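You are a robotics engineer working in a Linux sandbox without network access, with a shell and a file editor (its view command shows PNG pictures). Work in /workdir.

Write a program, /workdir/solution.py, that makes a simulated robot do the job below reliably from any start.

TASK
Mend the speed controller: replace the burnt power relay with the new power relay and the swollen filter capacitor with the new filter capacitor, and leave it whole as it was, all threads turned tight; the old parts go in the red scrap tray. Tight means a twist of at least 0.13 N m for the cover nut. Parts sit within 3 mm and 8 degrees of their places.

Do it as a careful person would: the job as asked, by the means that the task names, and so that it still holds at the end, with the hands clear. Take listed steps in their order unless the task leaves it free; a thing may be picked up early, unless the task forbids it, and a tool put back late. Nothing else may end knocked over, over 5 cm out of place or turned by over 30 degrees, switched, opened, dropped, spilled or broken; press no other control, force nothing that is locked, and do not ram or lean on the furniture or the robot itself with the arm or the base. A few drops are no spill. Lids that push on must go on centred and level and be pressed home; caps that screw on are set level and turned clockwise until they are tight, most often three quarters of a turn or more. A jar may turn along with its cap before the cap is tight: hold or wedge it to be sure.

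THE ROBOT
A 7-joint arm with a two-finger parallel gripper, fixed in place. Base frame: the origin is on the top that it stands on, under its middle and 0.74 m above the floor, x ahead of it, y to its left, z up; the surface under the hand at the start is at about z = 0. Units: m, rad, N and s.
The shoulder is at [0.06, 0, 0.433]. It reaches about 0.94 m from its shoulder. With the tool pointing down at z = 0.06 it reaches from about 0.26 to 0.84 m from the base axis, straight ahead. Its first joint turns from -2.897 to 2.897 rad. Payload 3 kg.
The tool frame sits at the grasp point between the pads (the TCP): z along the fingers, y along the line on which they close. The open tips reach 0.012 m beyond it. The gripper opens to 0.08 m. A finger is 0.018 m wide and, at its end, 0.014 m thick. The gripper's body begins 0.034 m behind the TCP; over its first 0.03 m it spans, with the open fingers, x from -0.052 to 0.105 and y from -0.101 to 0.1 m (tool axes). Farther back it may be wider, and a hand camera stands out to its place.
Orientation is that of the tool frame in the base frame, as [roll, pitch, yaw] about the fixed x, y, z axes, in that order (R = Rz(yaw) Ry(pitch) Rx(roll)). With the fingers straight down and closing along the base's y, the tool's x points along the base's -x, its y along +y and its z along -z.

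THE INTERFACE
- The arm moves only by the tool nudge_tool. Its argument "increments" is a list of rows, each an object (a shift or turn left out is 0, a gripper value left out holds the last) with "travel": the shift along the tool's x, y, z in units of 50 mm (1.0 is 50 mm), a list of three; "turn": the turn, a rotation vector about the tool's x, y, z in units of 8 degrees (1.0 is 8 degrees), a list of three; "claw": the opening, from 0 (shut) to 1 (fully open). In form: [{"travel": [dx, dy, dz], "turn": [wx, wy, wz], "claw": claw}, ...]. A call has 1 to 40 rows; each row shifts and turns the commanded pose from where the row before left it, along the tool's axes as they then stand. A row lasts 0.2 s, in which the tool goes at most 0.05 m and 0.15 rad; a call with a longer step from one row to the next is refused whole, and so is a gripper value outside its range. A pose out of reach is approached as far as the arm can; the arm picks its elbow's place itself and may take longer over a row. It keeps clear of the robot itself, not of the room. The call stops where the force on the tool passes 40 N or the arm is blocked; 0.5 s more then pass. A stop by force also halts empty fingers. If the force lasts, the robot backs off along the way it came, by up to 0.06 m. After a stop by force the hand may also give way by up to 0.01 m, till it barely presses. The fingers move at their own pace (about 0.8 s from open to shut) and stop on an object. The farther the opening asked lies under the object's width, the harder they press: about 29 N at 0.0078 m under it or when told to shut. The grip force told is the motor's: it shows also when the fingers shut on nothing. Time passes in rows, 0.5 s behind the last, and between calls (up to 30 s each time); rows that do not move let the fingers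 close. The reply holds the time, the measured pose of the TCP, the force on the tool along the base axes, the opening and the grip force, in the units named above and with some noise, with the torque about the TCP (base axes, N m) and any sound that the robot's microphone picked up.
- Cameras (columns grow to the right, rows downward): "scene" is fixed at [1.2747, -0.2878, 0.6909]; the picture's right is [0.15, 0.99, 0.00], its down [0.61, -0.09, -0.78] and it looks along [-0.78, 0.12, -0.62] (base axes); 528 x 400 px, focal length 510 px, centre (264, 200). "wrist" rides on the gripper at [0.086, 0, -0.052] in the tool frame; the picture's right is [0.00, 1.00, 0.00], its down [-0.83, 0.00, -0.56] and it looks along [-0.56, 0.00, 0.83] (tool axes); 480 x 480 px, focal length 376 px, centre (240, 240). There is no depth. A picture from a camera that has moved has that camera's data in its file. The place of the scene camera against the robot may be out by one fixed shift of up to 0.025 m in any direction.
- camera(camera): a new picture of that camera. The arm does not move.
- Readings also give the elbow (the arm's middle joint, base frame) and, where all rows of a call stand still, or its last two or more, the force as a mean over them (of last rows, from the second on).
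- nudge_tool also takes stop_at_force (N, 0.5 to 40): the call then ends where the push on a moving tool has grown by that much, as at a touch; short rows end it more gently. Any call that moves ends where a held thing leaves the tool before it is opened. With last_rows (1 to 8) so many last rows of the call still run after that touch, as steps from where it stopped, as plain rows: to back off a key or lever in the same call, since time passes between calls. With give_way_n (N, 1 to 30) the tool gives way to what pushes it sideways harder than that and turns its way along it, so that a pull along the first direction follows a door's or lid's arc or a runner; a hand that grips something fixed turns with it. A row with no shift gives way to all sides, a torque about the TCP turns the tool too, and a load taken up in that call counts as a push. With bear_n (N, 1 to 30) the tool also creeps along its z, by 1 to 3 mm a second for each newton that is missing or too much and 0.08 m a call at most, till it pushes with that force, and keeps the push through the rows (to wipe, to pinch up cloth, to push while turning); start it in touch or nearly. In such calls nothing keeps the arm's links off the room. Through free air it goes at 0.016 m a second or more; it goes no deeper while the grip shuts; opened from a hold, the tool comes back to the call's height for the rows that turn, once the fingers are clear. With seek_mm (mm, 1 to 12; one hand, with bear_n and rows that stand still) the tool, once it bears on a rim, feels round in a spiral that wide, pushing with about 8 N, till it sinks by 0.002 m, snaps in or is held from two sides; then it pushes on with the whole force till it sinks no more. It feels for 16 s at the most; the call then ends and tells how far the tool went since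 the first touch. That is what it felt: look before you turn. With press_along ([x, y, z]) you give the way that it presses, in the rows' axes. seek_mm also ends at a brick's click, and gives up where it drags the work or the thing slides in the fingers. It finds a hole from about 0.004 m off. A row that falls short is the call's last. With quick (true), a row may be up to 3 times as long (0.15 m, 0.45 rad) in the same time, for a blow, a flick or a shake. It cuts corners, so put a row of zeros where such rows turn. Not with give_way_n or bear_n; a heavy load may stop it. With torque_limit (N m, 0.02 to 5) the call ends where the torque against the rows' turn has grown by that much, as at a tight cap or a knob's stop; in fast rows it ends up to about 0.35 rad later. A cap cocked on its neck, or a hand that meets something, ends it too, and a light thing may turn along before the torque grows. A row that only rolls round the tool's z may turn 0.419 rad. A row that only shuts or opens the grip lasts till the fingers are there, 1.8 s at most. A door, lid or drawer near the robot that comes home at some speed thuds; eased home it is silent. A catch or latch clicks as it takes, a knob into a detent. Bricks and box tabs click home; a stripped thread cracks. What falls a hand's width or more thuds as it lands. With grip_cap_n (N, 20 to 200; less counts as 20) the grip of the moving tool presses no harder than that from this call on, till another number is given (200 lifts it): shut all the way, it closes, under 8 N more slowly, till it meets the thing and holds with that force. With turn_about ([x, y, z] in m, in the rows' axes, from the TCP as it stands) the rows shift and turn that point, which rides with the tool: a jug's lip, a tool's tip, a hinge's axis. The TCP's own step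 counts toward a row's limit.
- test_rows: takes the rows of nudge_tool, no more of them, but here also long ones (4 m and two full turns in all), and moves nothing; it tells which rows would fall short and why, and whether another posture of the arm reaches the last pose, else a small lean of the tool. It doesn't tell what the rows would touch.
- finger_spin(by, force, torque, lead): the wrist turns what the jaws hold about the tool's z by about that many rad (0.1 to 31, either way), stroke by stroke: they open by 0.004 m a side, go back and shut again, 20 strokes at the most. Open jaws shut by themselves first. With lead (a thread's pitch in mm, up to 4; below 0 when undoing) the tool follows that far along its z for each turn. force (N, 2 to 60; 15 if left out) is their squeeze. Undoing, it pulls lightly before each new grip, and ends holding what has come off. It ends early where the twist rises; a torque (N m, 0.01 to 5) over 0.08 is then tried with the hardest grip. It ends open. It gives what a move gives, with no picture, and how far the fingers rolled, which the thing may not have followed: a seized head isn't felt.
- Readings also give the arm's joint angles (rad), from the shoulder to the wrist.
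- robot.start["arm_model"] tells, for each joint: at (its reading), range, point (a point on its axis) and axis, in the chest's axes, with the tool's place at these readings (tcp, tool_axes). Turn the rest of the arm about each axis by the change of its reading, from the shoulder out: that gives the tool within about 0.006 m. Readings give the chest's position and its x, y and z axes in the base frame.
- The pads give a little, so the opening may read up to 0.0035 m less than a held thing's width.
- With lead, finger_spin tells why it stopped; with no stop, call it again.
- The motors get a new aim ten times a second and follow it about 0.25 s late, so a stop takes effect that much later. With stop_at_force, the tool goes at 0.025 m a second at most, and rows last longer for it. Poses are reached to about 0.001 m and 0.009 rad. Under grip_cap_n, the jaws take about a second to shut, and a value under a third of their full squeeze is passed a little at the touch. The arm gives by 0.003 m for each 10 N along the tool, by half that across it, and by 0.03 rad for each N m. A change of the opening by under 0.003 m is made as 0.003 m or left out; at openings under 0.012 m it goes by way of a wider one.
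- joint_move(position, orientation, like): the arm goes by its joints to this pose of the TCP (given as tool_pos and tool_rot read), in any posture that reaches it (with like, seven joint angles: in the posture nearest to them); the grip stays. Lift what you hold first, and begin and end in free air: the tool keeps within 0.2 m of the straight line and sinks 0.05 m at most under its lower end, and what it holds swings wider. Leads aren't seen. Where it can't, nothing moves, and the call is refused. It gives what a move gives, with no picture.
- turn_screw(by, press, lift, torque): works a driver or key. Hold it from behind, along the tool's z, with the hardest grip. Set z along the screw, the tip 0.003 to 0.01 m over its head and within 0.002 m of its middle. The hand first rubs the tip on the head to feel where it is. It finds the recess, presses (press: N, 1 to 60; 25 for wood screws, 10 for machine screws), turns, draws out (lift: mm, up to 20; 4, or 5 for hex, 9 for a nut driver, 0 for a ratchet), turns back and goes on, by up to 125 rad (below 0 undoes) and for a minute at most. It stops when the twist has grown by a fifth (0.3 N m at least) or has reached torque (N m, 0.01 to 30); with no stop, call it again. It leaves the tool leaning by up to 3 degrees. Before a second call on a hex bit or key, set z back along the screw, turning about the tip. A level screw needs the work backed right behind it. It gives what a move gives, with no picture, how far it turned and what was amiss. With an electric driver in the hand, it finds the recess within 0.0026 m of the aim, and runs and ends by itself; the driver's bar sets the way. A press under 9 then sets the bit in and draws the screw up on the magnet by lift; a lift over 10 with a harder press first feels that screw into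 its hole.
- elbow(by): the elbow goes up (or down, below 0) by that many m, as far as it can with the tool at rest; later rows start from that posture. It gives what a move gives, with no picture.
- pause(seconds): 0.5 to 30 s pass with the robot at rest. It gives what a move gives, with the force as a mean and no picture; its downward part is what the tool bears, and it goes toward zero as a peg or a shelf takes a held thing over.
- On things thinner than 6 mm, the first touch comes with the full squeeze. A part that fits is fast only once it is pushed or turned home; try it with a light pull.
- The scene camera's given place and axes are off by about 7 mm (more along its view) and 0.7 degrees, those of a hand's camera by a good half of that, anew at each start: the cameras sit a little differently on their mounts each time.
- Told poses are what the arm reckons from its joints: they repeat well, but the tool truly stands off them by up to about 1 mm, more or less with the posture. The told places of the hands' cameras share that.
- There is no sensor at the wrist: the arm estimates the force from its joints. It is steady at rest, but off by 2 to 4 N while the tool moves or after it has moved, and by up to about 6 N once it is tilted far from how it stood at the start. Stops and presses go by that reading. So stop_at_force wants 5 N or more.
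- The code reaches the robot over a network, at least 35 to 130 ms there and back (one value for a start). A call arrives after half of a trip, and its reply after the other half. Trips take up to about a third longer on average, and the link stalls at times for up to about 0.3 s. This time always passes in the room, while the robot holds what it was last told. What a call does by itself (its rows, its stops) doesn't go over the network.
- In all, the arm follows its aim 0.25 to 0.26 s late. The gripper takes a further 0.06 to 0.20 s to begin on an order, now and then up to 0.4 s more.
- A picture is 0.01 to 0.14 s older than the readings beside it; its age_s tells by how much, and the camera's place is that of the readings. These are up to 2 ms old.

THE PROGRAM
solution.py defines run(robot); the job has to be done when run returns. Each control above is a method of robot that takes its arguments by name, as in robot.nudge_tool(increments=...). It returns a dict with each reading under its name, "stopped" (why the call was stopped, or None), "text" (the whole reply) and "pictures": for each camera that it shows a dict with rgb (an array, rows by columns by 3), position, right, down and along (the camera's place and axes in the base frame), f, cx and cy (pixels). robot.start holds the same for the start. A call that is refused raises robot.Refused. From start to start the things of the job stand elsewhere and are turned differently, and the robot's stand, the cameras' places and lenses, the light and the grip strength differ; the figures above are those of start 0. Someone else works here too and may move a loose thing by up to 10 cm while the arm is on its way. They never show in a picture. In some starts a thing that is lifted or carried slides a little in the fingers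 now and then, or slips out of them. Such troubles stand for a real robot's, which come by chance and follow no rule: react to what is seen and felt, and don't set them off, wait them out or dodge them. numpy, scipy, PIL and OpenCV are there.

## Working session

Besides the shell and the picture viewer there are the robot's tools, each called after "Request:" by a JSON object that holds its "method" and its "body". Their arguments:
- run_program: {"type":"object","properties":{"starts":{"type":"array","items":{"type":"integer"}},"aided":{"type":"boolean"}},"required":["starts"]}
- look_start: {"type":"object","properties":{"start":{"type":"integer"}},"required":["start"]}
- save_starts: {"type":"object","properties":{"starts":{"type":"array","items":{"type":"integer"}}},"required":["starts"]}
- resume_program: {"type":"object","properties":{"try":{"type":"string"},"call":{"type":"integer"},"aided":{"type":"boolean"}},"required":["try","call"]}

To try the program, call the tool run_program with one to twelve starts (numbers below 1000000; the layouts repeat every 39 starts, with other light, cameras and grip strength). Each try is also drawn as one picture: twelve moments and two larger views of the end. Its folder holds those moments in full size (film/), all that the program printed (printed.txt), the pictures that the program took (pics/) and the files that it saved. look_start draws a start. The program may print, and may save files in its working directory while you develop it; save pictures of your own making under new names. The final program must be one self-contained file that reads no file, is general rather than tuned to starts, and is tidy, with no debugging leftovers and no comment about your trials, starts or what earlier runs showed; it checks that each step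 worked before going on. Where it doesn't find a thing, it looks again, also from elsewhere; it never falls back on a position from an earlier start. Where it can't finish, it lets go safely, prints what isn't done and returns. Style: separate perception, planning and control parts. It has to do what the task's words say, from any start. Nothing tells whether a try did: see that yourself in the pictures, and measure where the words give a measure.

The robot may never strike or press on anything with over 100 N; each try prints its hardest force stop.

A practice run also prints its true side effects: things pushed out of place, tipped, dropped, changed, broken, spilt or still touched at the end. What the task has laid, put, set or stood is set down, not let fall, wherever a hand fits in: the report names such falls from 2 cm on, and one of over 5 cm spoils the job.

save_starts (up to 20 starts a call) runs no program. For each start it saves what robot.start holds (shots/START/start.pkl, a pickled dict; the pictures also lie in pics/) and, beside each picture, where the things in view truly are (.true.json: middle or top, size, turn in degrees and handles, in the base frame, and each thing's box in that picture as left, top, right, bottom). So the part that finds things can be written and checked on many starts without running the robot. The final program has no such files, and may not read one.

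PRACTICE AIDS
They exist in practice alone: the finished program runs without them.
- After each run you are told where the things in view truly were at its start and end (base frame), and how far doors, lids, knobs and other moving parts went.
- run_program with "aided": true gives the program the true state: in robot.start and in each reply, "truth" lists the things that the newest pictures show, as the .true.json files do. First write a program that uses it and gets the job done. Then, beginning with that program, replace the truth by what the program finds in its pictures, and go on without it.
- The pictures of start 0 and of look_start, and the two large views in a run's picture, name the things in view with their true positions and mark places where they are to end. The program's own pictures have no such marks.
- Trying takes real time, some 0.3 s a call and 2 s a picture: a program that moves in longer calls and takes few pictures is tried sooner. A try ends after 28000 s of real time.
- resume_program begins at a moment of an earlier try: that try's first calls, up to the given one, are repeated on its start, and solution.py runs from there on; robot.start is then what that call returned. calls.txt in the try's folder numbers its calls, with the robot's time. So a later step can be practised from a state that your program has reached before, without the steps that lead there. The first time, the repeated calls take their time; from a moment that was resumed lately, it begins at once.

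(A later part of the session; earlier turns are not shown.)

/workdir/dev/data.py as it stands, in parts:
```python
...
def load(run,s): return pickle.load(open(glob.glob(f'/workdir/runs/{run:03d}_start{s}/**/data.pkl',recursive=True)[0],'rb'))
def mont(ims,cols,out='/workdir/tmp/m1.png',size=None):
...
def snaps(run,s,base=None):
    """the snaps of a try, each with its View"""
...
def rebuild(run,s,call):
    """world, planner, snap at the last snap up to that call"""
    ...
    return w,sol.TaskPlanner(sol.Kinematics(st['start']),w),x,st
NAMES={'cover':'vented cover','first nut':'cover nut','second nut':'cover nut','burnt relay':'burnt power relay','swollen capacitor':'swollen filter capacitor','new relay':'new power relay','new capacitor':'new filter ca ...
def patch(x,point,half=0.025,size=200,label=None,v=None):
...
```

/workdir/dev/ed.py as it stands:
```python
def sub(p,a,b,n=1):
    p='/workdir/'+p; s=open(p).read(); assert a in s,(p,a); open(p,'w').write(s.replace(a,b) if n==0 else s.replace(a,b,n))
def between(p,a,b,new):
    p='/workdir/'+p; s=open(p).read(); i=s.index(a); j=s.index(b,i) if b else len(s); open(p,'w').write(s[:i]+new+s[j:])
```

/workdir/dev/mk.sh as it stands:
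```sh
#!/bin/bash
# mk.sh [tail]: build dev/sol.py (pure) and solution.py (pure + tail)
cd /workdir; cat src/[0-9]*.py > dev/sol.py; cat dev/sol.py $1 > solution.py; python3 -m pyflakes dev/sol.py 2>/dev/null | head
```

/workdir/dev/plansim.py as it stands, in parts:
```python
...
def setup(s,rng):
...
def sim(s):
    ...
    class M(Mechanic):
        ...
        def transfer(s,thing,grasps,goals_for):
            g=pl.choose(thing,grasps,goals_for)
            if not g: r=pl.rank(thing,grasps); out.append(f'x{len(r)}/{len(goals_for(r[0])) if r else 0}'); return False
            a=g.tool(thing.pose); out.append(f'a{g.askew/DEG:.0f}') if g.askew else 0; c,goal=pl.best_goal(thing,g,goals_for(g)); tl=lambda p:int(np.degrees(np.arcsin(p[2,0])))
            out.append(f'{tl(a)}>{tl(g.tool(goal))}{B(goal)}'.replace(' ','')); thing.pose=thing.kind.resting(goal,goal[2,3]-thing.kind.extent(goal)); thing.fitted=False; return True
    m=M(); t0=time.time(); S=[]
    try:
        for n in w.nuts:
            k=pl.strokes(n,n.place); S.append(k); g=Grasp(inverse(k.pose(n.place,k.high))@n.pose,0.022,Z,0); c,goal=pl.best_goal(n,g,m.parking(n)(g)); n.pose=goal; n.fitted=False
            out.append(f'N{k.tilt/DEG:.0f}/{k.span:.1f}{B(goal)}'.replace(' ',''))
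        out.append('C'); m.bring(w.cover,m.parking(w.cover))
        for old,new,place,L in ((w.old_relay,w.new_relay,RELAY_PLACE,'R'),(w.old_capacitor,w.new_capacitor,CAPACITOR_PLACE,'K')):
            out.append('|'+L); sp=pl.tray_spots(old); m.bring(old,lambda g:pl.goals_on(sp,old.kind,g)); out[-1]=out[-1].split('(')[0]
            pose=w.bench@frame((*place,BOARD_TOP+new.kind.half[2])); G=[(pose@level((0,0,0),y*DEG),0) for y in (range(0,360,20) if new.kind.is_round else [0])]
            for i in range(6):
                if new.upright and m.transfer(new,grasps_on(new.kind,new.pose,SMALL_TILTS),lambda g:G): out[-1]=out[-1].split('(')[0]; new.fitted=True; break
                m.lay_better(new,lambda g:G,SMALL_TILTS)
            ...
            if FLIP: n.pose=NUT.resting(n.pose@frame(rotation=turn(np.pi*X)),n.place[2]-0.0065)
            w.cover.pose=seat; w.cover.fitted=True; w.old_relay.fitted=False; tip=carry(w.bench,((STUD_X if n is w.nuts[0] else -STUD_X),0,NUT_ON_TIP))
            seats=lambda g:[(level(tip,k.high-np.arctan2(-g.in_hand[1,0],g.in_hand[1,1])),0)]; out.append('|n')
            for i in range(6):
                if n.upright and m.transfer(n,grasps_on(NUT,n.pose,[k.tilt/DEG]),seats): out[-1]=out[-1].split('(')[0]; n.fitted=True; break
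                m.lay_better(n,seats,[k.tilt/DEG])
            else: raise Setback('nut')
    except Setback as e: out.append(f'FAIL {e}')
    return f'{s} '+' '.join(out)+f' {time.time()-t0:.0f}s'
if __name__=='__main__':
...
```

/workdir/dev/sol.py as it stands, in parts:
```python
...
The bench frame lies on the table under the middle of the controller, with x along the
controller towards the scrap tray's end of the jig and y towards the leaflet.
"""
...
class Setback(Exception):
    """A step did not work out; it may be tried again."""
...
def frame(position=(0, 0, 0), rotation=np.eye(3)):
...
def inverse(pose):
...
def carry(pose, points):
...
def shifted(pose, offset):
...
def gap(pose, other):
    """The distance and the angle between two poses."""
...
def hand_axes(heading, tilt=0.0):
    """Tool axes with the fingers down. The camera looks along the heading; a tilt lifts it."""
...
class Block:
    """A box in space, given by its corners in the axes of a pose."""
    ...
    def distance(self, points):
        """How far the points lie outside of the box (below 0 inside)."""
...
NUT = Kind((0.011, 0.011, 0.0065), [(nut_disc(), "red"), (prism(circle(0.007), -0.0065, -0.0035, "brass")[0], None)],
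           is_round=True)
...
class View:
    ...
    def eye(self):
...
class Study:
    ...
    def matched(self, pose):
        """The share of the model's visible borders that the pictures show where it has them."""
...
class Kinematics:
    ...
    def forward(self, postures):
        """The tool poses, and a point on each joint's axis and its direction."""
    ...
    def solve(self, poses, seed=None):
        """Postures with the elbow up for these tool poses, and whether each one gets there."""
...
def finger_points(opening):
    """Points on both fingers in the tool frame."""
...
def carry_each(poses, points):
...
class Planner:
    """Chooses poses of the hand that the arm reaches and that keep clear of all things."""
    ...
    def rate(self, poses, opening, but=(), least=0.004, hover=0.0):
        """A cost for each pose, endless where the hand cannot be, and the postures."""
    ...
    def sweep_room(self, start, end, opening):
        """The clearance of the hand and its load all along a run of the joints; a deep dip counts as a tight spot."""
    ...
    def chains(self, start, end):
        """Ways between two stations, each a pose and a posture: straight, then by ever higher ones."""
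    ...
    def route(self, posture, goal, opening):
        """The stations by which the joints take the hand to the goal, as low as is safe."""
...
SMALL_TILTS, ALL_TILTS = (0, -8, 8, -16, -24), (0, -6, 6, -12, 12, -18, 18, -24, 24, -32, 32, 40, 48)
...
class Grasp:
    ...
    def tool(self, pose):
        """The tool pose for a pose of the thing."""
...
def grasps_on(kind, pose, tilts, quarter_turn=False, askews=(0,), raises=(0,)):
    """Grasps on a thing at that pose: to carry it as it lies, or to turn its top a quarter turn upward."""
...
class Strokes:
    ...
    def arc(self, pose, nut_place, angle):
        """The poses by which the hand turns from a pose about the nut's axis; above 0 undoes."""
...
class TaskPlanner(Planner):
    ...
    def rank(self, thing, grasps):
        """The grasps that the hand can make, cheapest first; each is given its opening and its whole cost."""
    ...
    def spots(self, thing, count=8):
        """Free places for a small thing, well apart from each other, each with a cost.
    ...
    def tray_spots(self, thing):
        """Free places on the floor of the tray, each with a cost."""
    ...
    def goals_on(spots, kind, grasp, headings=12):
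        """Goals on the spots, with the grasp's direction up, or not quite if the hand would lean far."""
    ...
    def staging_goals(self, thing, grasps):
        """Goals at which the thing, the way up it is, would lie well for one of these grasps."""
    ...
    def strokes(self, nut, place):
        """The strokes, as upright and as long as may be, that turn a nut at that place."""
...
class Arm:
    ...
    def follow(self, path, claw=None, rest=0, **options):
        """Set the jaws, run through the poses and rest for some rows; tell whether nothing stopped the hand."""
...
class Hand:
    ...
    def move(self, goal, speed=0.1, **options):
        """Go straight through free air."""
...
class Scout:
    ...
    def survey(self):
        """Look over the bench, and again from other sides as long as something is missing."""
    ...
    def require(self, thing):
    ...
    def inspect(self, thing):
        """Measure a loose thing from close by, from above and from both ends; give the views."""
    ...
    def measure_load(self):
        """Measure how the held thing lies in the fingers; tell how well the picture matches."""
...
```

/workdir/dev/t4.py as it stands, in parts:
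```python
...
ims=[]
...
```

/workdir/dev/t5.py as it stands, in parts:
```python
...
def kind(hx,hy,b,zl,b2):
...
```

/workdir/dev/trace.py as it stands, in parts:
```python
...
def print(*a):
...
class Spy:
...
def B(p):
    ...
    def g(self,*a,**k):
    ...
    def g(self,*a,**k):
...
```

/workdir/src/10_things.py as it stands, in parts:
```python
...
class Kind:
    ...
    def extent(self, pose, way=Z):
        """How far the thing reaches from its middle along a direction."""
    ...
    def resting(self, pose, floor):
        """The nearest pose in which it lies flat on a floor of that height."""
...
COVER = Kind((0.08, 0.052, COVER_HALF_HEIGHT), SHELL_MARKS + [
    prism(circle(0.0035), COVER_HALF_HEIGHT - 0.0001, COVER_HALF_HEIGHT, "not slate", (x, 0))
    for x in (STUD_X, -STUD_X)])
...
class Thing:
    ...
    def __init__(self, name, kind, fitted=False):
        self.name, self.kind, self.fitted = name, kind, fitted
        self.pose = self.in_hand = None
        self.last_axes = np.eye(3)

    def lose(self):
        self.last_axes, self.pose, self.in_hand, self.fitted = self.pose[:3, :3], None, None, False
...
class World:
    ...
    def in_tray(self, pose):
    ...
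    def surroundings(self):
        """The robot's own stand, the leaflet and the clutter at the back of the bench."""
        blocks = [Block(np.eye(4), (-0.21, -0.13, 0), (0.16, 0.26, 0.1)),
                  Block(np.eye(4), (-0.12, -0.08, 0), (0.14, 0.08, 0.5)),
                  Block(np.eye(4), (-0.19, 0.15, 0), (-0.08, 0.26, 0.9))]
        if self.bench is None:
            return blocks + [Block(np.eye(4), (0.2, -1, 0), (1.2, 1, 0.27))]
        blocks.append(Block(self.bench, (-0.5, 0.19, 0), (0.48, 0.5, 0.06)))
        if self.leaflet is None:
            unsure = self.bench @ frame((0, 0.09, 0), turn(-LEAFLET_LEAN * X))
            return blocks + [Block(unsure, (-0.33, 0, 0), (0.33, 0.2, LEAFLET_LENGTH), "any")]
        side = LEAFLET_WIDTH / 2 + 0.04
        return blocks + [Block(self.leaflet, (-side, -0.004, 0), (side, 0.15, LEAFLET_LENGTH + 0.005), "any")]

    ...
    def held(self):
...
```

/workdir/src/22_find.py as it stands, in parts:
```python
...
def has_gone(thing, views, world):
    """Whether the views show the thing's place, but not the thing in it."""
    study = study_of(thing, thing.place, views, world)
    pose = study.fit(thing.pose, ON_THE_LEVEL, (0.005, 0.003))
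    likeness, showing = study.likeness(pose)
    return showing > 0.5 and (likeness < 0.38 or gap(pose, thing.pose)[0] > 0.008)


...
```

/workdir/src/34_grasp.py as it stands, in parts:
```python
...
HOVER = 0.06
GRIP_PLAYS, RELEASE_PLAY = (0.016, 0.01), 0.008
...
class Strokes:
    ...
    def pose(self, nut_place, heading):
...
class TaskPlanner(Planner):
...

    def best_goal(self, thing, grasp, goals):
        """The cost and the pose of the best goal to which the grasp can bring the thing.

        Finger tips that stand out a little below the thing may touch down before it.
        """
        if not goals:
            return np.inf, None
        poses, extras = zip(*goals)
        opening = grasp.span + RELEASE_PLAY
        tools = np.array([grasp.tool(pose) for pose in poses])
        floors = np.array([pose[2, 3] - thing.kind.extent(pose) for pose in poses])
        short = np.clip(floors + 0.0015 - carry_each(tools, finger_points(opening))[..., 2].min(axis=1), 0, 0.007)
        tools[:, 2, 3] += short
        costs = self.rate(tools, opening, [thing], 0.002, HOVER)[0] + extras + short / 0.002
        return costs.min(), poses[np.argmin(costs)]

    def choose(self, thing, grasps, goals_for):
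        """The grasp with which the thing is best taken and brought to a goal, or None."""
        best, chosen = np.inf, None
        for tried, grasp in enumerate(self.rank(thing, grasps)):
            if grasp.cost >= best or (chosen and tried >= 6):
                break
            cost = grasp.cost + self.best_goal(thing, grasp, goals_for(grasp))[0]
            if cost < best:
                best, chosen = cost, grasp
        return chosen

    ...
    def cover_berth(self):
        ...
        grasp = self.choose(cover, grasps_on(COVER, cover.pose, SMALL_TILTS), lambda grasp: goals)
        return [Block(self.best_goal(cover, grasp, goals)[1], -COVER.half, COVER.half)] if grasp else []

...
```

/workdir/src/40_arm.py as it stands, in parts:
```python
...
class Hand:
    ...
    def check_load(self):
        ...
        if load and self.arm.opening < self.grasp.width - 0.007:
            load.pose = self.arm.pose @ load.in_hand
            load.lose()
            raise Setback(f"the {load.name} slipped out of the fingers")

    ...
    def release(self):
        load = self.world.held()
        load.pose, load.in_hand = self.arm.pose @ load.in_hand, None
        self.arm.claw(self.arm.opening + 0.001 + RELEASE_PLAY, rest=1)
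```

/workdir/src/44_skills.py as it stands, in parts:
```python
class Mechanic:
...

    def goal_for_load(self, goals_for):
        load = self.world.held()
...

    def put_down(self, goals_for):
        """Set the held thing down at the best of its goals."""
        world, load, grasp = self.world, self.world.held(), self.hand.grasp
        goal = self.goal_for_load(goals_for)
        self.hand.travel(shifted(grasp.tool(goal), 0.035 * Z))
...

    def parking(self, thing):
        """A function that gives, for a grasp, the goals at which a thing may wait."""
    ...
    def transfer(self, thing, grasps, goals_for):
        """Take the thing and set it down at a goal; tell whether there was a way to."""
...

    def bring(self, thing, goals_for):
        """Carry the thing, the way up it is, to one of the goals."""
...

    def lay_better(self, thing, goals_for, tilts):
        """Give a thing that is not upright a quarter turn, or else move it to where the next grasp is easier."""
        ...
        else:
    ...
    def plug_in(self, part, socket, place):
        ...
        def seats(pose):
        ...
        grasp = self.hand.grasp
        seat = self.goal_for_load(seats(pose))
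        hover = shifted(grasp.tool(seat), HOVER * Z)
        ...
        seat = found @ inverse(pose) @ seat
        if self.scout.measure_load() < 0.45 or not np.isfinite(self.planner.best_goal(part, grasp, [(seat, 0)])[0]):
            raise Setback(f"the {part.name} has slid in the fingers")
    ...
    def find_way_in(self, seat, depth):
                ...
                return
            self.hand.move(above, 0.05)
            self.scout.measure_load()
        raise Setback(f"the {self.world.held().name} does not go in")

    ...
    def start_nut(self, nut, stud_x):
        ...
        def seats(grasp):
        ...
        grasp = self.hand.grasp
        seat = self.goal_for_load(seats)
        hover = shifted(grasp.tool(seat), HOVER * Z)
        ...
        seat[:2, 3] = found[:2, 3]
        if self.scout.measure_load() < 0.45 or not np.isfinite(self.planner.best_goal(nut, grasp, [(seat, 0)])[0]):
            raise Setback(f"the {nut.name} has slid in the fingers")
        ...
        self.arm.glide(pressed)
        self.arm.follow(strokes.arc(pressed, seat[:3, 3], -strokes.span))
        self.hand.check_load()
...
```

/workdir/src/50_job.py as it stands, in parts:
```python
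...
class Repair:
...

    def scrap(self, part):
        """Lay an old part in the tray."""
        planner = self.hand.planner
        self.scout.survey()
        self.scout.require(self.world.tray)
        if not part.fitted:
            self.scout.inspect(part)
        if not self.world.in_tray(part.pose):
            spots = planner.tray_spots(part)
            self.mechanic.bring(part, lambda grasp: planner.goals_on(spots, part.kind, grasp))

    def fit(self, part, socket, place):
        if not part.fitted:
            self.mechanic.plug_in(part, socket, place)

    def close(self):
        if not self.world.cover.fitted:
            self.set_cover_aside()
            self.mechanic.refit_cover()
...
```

View /workdir/tmp/m1.png

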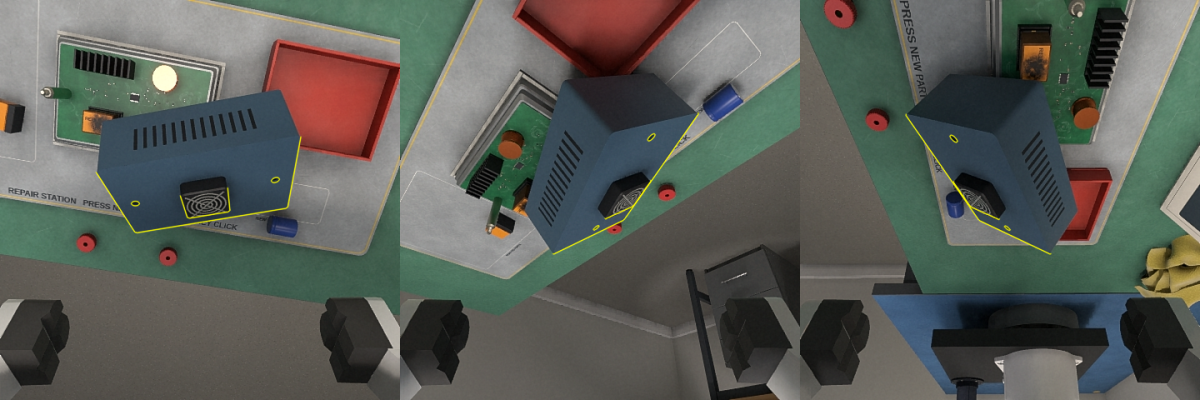

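```bash
cd /workdir/dev && cat > e.py <<'EOF'
from ed import *
sub('src/22_find.py','''    return showing > 0.5 and (likeness < 0.38 or gap(pose, thing.pose)[0] > 0.008)''','''    missing = likeness < 0.38 and study.matched(pose) < 0.5
    return showing > 0.5 and (missing or gap(pose, thing.pose)[0] > 0.008)''')
sub('src/44_skills.py','''            self.hand.move(above, 0.05)
            self.scout.measure_load()
''','')
sub('src/44_skills.py','''        self.arm.follow(strokes.arc(pressed, seat[:3, 3], -strokes.span))''','''        self.arm.follow(strokes.arc(self.arm.aim, seat[:3, 3], -strokes.span))''')
sub('dev/plansim.py',"thing.pose=thing.kind.resting(goal,goal[2,3]","""thing.in_hand=g.in_hand; a0=shifted(a,(0.071 if thing.kind is COVER and thing.fitted else 0.035)*Z); b0=shifted(g.tool(goal),(0.075 if thing.kind is COVER and not thing.fitted else 0.06 if goal[2,3]>0.04 else 0.035)*Z)
            try:
                r=pl.route(pl.kinematics.solve([a0])[0][0],b0,g.width); H.append((thing.name.split()[-1][:3],int(1000*max([p[2,3] for p,_ in r]+[a0[2,3]])),int(1000*max(a0[2,3],b0[2,3]))))
            except Setback as e: H.append((thing.name,999,0))
            thing.in_hand=None; thing.pose=thing.kind.resting(goal,goal[2,3]""")
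sub('dev/plansim.py',"out=[];","out=[]; H=[];")
sub('dev/plansim.py',"    return f'{s} '+' '.join(out)","    if os.environ.get('HIGH'): return f'{s} '+' '.join(f'{n}{a}/{b}' for n,a,b in H if a>max(b+25,150))+' '+(out[-1] if 'FAIL' in out[-1] else '')\n    return f'{s} '+' '.join(out)")
EOF
python3 e.py && ./mk.sh dev/trace.py && HIGH=1 python3 plansim.py $(seq 0 38) | awk 'NF>1' | tr '\n' ';'
```

```text
4 cov425/161 cov425/165 ;5 cover999/0 cover999/0 ;6 rel199/63 ;11 rel320/90 ;15 cover999/0 ;17 cap322/92 ;19 cov425/161 cov424/165 ;25 rel200/64 ;26 new capacitor999/0 ;27 rel390/90 ;30 cap310/65 ;37 rel199/63 ;
```

```bash
cd /workdir/dev && cat > t19.py <<'EOF'
import sys,os; import plansim; from sol import *
np.set_printoptions(precision=2,suppress=True,linewidth=200)
_r=Planner.route
def route(s,q,goal,o):
    try: r=_r(s,q,goal,o); hi=max(p[2,3] for p,_ in r)
    except Setback: r=None; hi=9
    p0=s.kinematics.forward(q[None])[0][0]
    if hi>max(0.25,p0[2,3]+0.05):
        (end,),(good,)=s.kinematics.solve([goal]); B=inverse(s.world.bench); print(s.world.held().name,hi,(B@p0)[:3,3],q,'->',(B@goal)[:3,3],end,good)
        for k,chain in enumerate(s.chains((p0,q),(goal,end))):
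            if k in (0,2,4,8): print('   ',[round(c[0][2,3],3).item() for c in chain],np.array([s.sweep_room(a[1],b[1],o).min()*1000 for a,b in zip(chain,chain[1:])]).round(0),chain[1][1][[2,4,5]],chain[-2][1][[2,4,5]])
    if r is None: raise Setback('x')
    return r
Planner.route=route
for s in sys.argv[1:]: print('start',s); plansim.sim(int(s))
EOF
python3 t19.py 4 5 11 15 17 26 27 30
```

```text
start 4
cover 0.42500000000000004 [0.   0.   0.16] [ 0.59  0.64 -0.    1.9  -0.    0.6  -0.2 ] -> [0.39 0.09 0.11] [ 0.03  0.34 -0.    2.91 -0.   -0.11 -0.75] True
    [0.161, 0.105] [-6.] [-0.   -0.   -0.11] [-0.  -0.   0.6]
    [0.161, 0.13, 0.105] [-4.  1.] [-0.   -0.   -0.03] [-0.   -0.   -0.03]
    [0.161, 0.18, 0.18, 0.13, 0.105] [ 8. 27.  1.  1.] [ 0.   -0.    0.64] [-0.   -0.   -0.03]
    [0.161, 0.245, 0.245, 0.13, 0.105] [ 8. 30.  1.  1.] [ 0.   -0.    0.75] [-0.   -0.   -0.03]
cover 0.42500000000000027 [0.39 0.09 0.11] [ 0.03  0.34 -0.    2.91 -0.   -0.11 -0.75] -> [0.   0.   0.17] [ 0.59  0.63 -0.    1.9  -0.    0.61 -0.2 ] True
    [0.105, 0.165] [-6.] [-0.   -0.    0.61] [-0.   -0.   -0.11]
    [0.105, 0.13, 0.165] [ 1. -2.] [-0.   -0.   -0.03] [-0.   -0.   -0.03]
    [0.105, 0.13, 0.18, 0.18, 0.165] [ 1.  1. 27. 12.] [-0.   -0.   -0.03] [ 0.   -0.    0.64]
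    [0.105, 0.13, 0.245, 0.245, 0.165] [ 1.  1. 30. 12.] [-0.   -0.   -0.03] [ 0.   -0.    0.75]
start 5
cover 9 [0.   0.   0.16] [ 0.13  0.7  -0.    1.78  0.    0.66 -3.01] -> [ 0.38 -0.13  0.11] [ 0.67  0.36 -0.    2.82 -0.   -0.04 -0.55] True
    [0.161, 0.105] [-5.] [-0.   -0.   -0.04] [-0.    0.    0.66]
    [0.161, 0.155, 0.105] [-17. -17.] [-0.   -0.    0.12] [-0.   -0.    0.12]
    [0.161, 0.18, 0.18, 0.18, 0.105] [  8.  27. -22. -22.] [0.   0.   0.69] [-0.   -0.    0.21]
    [0.161, 0.245, 0.245, 0.245, 0.105] [  8.  30. -12. -18.] [0.  0.  0.8] [-0.   -0.    0.46]
cover 9 [ 0.38 -0.13  0.1 ] [ 0.67  0.36 -0.    2.82 -0.   -0.04 -0.55] -> [0.   0.   0.17] [ 0.13  0.69 -0.    1.78  0.    0.67 -3.01] True
    [0.105, 0.165] [-4.] [-0.    0.    0.67] [-0.   -0.   -0.04]
    [0.105, 0.155, 0.165] [-17. -17.] [-0.   -0.    0.12] [-0.   -0.    0.12]
    [0.105, 0.18, 0.18, 0.18, 0.165] [-22. -22.  27.  12.] [-0.   -0.    0.21] [0.   0.   0.69]
    [0.105, 0.245, 0.245, 0.245, 0.165] [-18. -12.  30.  12.] [-0.   -0.    0.46] [0.  0.  0.8]
start 11
burnt relay 0.3205 [-0.02 -0.02  0.09] [ 1.01  0.86 -0.    1.71 -0.    0.57  0.23] -> [0.25 0.04 0.07] [ 1.03  0.52 -0.    2.68 -0.   -0.06 -0.02] True
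    [0.091, 0.07] [-7.] [-0.   -0.   -0.06] [-0.   -0.    0.57]
    [0.091, 0.121, 0.121, 0.07] [21.  8. 22.] [ 0.   -0.    0.61] [-0.   -0.    0.06]
    [0.091, 0.146, 0.146, 0.146, 0.07] [21. 30. 11. 11.] [ 0.   -0.    0.64] [ 0.   -0.    0.14]
    [0.091, 0.211, 0.211, 0.211, 0.07] [20. 30.  0.  0.] [ 0.   -0.    0.75] [0.   0.   0.35]
start 15
cover 9 [-0.    0.    0.16] [ 0.06  0.62  0.    1.89  0.01  0.77 -3.09] -> [ 0.36 -0.13  0.1 ] [ 0.6   0.31 -0.11  2.86 -0.7   0.09 -3.18] True
    [0.161, 0.105] [-3.] [-0.11 -0.7   0.09] [0.   0.01 0.77]
    [0.161, 0.155, 0.105] [-30. -30.] [ 0.06 -0.37  0.25] [ 0.06 -0.37  0.25]
    [0.161, 0.18, 0.18, 0.155, 0.105] [  8.  24. -30. -30.] [-0.    0.01  0.8 ] [ 0.06 -0.37  0.25]
    [0.161, 0.245, 0.245, 0.155, 0.105] [  8.  30. -30. -30.] [-0.    0.01  0.92] [ 0.06 -0.37  0.25]
start 17
swollen capacitor 0.3225 [ 0.03 -0.02  0.09] [ 1.05  0.67  0.    2.11 -0.    0.36 -0.61] -> [0.21 0.03 0.07] [ 1.06  0.51 -0.    2.69 -0.   -0.06 -0.86] True
    [0.093, 0.073] [-4.] [-0.   -0.   -0.06] [ 0.   -0.    0.36]
    [0.093, 0.123, 0.123, 0.073] [22. 12. 15.] [ 0.   -0.    0.41] [ 0.   -0.    0.07]
    [0.093, 0.148, 0.148, 0.148, 0.073] [22. 30. 12. 12.] [ 0.   -0.    0.45] [0.   0.   0.14]
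    [0.093, 0.213, 0.213, 0.213, 0.073] [22. 30.  2.  2.] [ 0.   -0.    0.58] [0.   0.   0.36]
start 26
new capacitor 9 [ 0.25 -0.08  0.06] [ 1.19  1.29 -0.72  2.43  0.71 -0.19 -1.92] -> [ 0.22 -0.09  0.06] [-0.14  0.8  -0.    1.87 -0.09  1.04 -3.22] True
    [0.06, 0.065] [-1000.] [-0.   -0.09  1.04] [-0.72  0.71 -0.19]
    [0.06, 0.11, 0.11, 0.065] [   15. -1000.    30.] [-0.76  1.14 -0.13] [ 0.   -0.09  1.1 ]
    [0.06, 0.11, 0.135, 0.135, 0.065] [15. -5. 30. 30.] [-0.76  1.14 -0.13] [ 0.   -0.08  1.14]
    [0.06, 0.11, 0.2, 0.2, 0.065] [15. -2. 30. 30.] [-0.76  1.14 -0.13] [ 0.   -0.08  1.25]
start 27
burnt relay 0.3905 [-0.02 -0.02  0.09] [ 0.18  0.71  0.    2.03  0.    0.4  -2.96] -> [0.22 0.04 0.07] [ 0.15  0.5   0.    2.8  -0.   -0.16 -2.99] True
    [0.09, 0.07] [-7.] [ 0.   -0.   -0.16] [0.  0.  0.4]
    [0.09, 0.121, 0.121, 0.07] [21.  8. 19.] [0.   0.   0.45] [ 0.   -0.   -0.01]
    [0.09, 0.146, 0.146, 0.146, 0.07] [21. 30.  7.  7.] [0.   0.   0.49] [0.   0.   0.07]
    [0.09, 0.211, 0.211, 0.211, 0.07] [20. 30. -8. -8.] [-0.    0.    0.61] [0.   0.   0.32]
start 30
new capacitor 0.310084002938195 [ 0.24 -0.07  0.06] [ 1.91  1.17 -0.7   2.42  0.64 -0.19 -1.98] -> [ 0.24 -0.09  0.07] [ 0.78  0.79 -0.    1.9  -0.17  1.02 -3.28] True
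    [0.06, 0.066] [-1000.] [-0.   -0.17  1.02] [-0.7   0.64 -0.19]
    [0.06, 0.11, 0.11, 0.066] [   30. -1000.    30.] [-0.75  1.06 -0.12] [ 0.   -0.16  1.08]
    [0.06, 0.11, 0.135, 0.135, 0.066] [30.  4. 30. 30.] [-0.75  1.06 -0.12] [ 0.   -0.16  1.12]
    [0.06, 0.11, 0.2, 0.2, 0.066] [30.  4. 30. 30.] [-0.75  1.06 -0.12] [ 0.   -0.15  1.23]
```

```bash
cd /workdir/dev && cat > t20.py <<'EOF'
import plansim; from sol import *
np.set_printoptions(precision=3,suppress=True,linewidth=200)
w,pl=plansim.setup(27,np.random.default_rng(0))
for z in (0.07,0.146,0.211,0.3):
    p=frame(carry(w.bench,(0.22,0.04,z)),hand_axes(3.14)); q,ok=pl.kinematics.solve([p]); poses,j,_=pl.kinematics.forward(q)
    fl=poses[0,:3,3]-0.21*poses[0,:3,2]; balls=[(fl,0.065),(fl-0.045*poses[0,:3,2],0.055),(j[0,4],0.075)]+[(j[0,4]+s*(j[0,3]-j[0,4]),0.11) for s in (0.2,0.45)]
    print(z,q[0],j[0,3],j[0,4]); print('   ',np.array([[b.distance(m)-r for m,r in balls] for b in w.surroundings()]).min(axis=1),np.array([w.surroundings()[1].distance(m)-r for m,r in balls]))
EOF
python3 t20.py
```

```text
0.07 [ 0.136  0.507  0.     2.796 -0.    -0.161 -3.004] [0.283 0.03  0.669] [0.303 0.033 0.277]
    [0.152 0.044 0.282 0.182 0.131] [0.185 0.195 0.088 0.049 0.044]
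0.146 [ 0.136  0.173  0.     2.897  0.     0.071 -3.005] [0.194 0.018 0.73 ] [0.303 0.033 0.353]
    [0.216 0.006 0.246 0.249 0.165] [0.185 0.195 0.088 0.031 0.006]
0.211 [ 0.136 -0.114  0.     2.935  0.     0.321 -3.004] [0.105 0.006 0.756] [0.303 0.033 0.418]
    [ 0.274 -0.008  0.211  0.309  0.195] [ 0.185  0.195  0.088  0.013 -0.008]
0.3 [ 0.136 -0.44   0.     2.903  0.     0.679 -3.004] [ 0.    -0.008  0.754] [0.303 0.033 0.507]
    [0.354 0.007 0.172 0.393 0.252] [0.185 0.201 0.088 0.007 0.011]
```

```bash
cd /workdir/dev && cat > e.py <<'EOF'
from ed import *
sub('src/10_things.py','(0.14, 0.08, 0.5)','(0.14, 0.08, 0.42)')
between('src/34_grasp.py','    def best_goal','    def choose','''    def goal_costs(self, thing, grasp, goals):
        """The whole cost of each goal for a grasp, endless where the grasp cannot bring the thing.

        Finger tips that stand out a little below the thing may touch down before it.
        """
        if not goals:
            return np.array([np.inf])
        poses, extras = zip(*goals)
        opening = grasp.span + RELEASE_PLAY
        tools = np.array([grasp.tool(pose) for pose in poses])
        floors = np.array([pose[2, 3] - thing.kind.extent(pose) for pose in poses])
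        short = np.clip(floors + 0.0015 - carry_each(tools, finger_points(opening))[..., 2].min(axis=1), 0, 0.007)
        tools[:, 2, 3] += short
        return self.rate(tools, opening, [thing], 0.002, HOVER)[0] + extras + short / 0.002

    def least_cost(self, thing, grasp, goals):
        return self.goal_costs(thing, grasp, goals).min()

    def goal_from(self, posture, load, grasp, goals, height):
        """The best goal for the load, counting how far the way to that height over it has to climb."""
        costs = self.goal_costs(load, grasp, goals)
        best, chosen = np.inf, None
        for index in np.argsort(costs)[:20]:
            if costs[index] >= best:
                break
            above = shifted(grasp.tool(goals[index][0]), height * Z)
            try:
                top = max(pose[2, 3] for pose, _ in self.route(posture, above, grasp.span))
            except Setback:
                continue
            cost = costs[index] + 20 * max(0.0, top - max(above[2, 3], 0.1))
            if cost < best:
                best, chosen = cost, goals[index][0]
        if chosen is None:
            raise Setback(f"the hand gets to no place for the {load.name}")
        return chosen

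''')
sub('src/34_grasp.py','self.best_goal(thing, grasp, goals_for(grasp))[0]','self.least_cost(thing, grasp, goals_for(grasp))',0)
sub('src/34_grasp.py','''        return [Block(self.best_goal(cover, grasp, goals)[1], -COVER.half, COVER.half)] if grasp else []''','''        if grasp is None:
            return []
        return [Block(goals[np.argmin(self.goal_costs(cover, grasp, goals))][0], -COVER.half, COVER.half)]''')
between('src/44_skills.py','    def goal_for_load','    def put_down','''    def goal_for_load(self, goals_for, height):
        grasp = self.hand.grasp
        return self.planner.goal_from(self.arm.posture, self.world.held(), grasp, goals_for(grasp), height)

    def hangs_well(self, seat):
        """Measure the load once more; tell whether it can still be brought to its seat."""
        return (self.scout.measure_load() > 0.45
                and np.isfinite(self.planner.least_cost(self.world.held(), self.hand.grasp, [(seat, 0)])))

''')
sub('src/44_skills.py','goal = self.goal_for_load(goals_for)','goal = self.goal_for_load(goals_for, 0.035)')
sub('src/44_skills.py','self.goal_for_load(seats(pose))','self.goal_for_load(seats(pose), HOVER)')
sub('src/44_skills.py','self.goal_for_load(seats)','self.goal_for_load(seats, HOVER)')
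sub('src/44_skills.py','if self.scout.measure_load() < 0.45 or not np.isfinite(self.planner.best_goal(part, grasp, [(seat, 0)])[0]):','if not self.hangs_well(seat):')
sub('src/44_skills.py','if self.scout.measure_load() < 0.45 or not np.isfinite(self.planner.best_goal(nut, grasp, [(seat, 0)])[0]):','if not self.hangs_well(seat):')
sub('dev/plansim.py',"c,goal=pl.best_goal(thing,g,goals_for(g));","thing.in_hand=g.in_hand; goal=pl.goal_from(pl.kinematics.solve([shifted(a,(0.071 if thing.kind is COVER and thing.fitted else 0.035)*Z)])[0][0],thing,g,goals_for(g),0.075 if thing.kind is COVER and not thing.fitted else 0.06 if len(goals_for(g)) in (1,18) else 0.035);")
sub('dev/plansim.py',"c,goal=pl.best_goal(n,g,m.parking(n)(g));","GG=m.parking(n)(g); goal=GG[np.argmin(pl.goal_costs(n,g,GG))][0];")
EOF
python3 e.py && ./mk.sh dev/trace.py && grep -n best_goal ../src/*; HIGH=1 python3 plansim.py $(seq 0 38) | awk 'NF>1' | tr '\n' ';'
```

```text
4 cov205/161 cov205/165 ;15 cov294/160 cov294/164 ;19 cov205/161 cov204/165 ;37 rel199/63 ;
```

```bash
cd /workdir/dev && cat > t21.py <<'EOF'
from data import *
from sol import *
np.set_printoptions(precision=2,suppress=True,linewidth=200)
def why(run,s,call,name):
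    w,pl,x,st=rebuild(run,s,call); t=[t for t in w.things if t.name==name][0]; print(name,(inverse(w.bench)@t.pose)[:3,3],t.pose[2,:3])
    for tilts,ask in ((ALL_TILTS,(0,14,-14,28,-28)),((-40,-48,-56,56,64),(0,14,-14,28,-28)),(ALL_TILTS,(40,-40))):
        G=grasps_on(t.kind,t.pose,tilts,askews=ask,raises=(0,0.004,0.008)); T=np.array([g.tool(t.pose) for g in G]); q,ok=pl.kinematics.solve(T)
        room=pl.room(T[ok],q[ok],0.034,[t]) if ok.any() else np.zeros(0); R=pl.rank(t,G)
        print(len(G),'reach',ok.sum(),'room>3',(room>0.003).sum(),'best',room.max()*1000 if ok.any() else None,'ranked',len(R),[round(float(np.degrees(np.arcsin(g.tool(t.pose)[2,0])))) for g in R[:8]])
        if R:
            goals=pl.goals_on(pl.spots(t),t.kind,R[0]); print('   goal',pl.least_cost(t,R[0],goals))
            if t.kind is NUT:
                flat=t.kind.resting(t.pose,0.0); sg=pl.staging_goals(t,grasps_on(NUT,flat,(-33,50),True)); print('   staging',len(sg),[pl.least_cost(t,g,sg) for g in R[:5]])
why(27,35,1095,'second nut'); why(27,9,319,'burnt relay')
EOF
python3 t21.py
```

```text
second nut [-0.16  0.04  0.01] [ 0.  0. -1.]
234 reach 5 room>3 0 best -9.123186165855572 ranked 0 []
90 reach 4 room>3 0 best -15.692293982766046 ranked 0 []
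234 reach 5 room>3 0 best -9.123186165855572 ranked 0 []
burnt relay [-0.13 -0.02  0.02] [-1.  0. -0.]
760 reach 0 room>3 0 best None ranked 0 []
300 reach 0 room>3 0 best None ranked 0 []
304 reach 0 room>3 0 best None ranked 0 []
```

```bash
cd /workdir/dev && cat > t17.py <<'EOF'
from data import *
from sol import *
S=[x for x in snaps(21,4) if 640<=x['call']<=700]; ims=[]
for x in S:
    n=[q for q in x['truth'] if q['name']=='cover nut']; tr=[q for q in x['truth'] if q['name']=='scrap tray']
    if not tr: continue
    p=patch(x,tr[0]['centre'],0.08,300)
    if p is not None: ims.append(p)
print([(q['centre'],q['tilt']) for x in S[:3] for q in x['truth'] if q['name'] in('cover nut','scrap tray')])
mont(ims[:8],4)
EOF
python3 t17.py
```

```text
[([0.478, 0.485, 0.007], 0), ([0.525, 0.341, 0.209], 35), ([0.474, 0.191, 0.019], 0), ([0.478, 0.485, 0.007], 0), ([0.437, 0.156, 0.023], 55), ([0.474, 0.191, 0.019], 0), ([0.478, 0.485, 0.007], 0), ([0.437, 0.156, 0.023], 55), ([0.474, 0.191, 0.019], 0)]
```

View /workdir/tmp/m1.png

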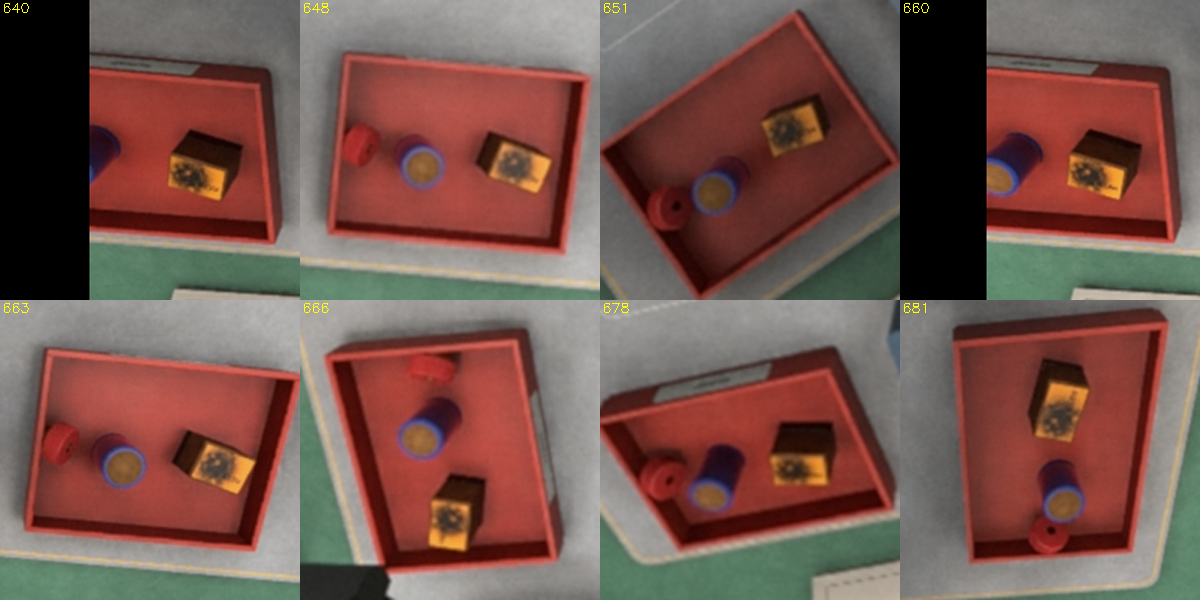

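```bash
cd /workdir/dev && cat > e.py <<'EOF'
from ed import *
sub('src/10_things.py','''        self.last_axes = np.eye(3)
''','''        self.last_axes = np.eye(3)
        self.has_fallen = False
''')
sub('src/40_arm.py','''            load.pose = self.arm.pose @ load.in_hand
            load.lose()
''','''            load.pose, load.has_fallen = self.arm.pose @ load.in_hand, True
            load.lose()
''')
sub('src/40_arm.py','''        load.pose, load.in_hand = self.arm.pose @ load.in_hand, None
''','''        load.pose, load.in_hand, load.has_fallen = self.arm.pose @ load.in_hand, None, False
''')
between('src/44_skills.py','    def bring(self','    def lay_better','''    def try_to_bring(self, thing, goals_for):
        """Carry the thing, the way up it is, to one of the goals; tell whether there was a way to."""
        kind, pose = thing.kind, thing.pose
        if self.transfer(thing, grasps_on(kind, pose, SMALL_TILTS), goals_for):
            return True
        awkward = grasps_on(kind, pose, ALL_TILTS, askews=(0, 14, -14, 28, -28), raises=(0, 0.004, 0.008))
        return not thing.fitted and kind is not COVER and self.transfer(thing, awkward, goals_for)

    def bring(self, thing, goals_for):
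        if not self.try_to_bring(thing, goals_for):
            raise Setback(f"the hand finds no way to move the {thing.name}")

''')
between('src/50_job.py','    def scrap(self','    def fit(self','''    def scrap(self, part):
        """Lay an old part in the tray; one that has fallen into it is taken up and set down anew."""
        planner = self.hand.planner
        self.scout.survey()
        self.scout.require(self.world.tray)
        if not part.fitted:
            self.scout.inspect(part)
        spots = planner.tray_spots(part)

        def goals_for(grasp):
            return planner.goals_on(spots, part.kind, grasp)

        if not self.world.in_tray(part.pose):
            self.mechanic.bring(part, goals_for)
        elif part.has_fallen:
            self.mechanic.try_to_bring(part, goals_for)

''')
EOF
python3 e.py && sed -i 's/^SEED=0/SEED=1/' trace.py && ./mk.sh dev/trace.py && python3 -c "import sol"
```

```text
(no output)
```

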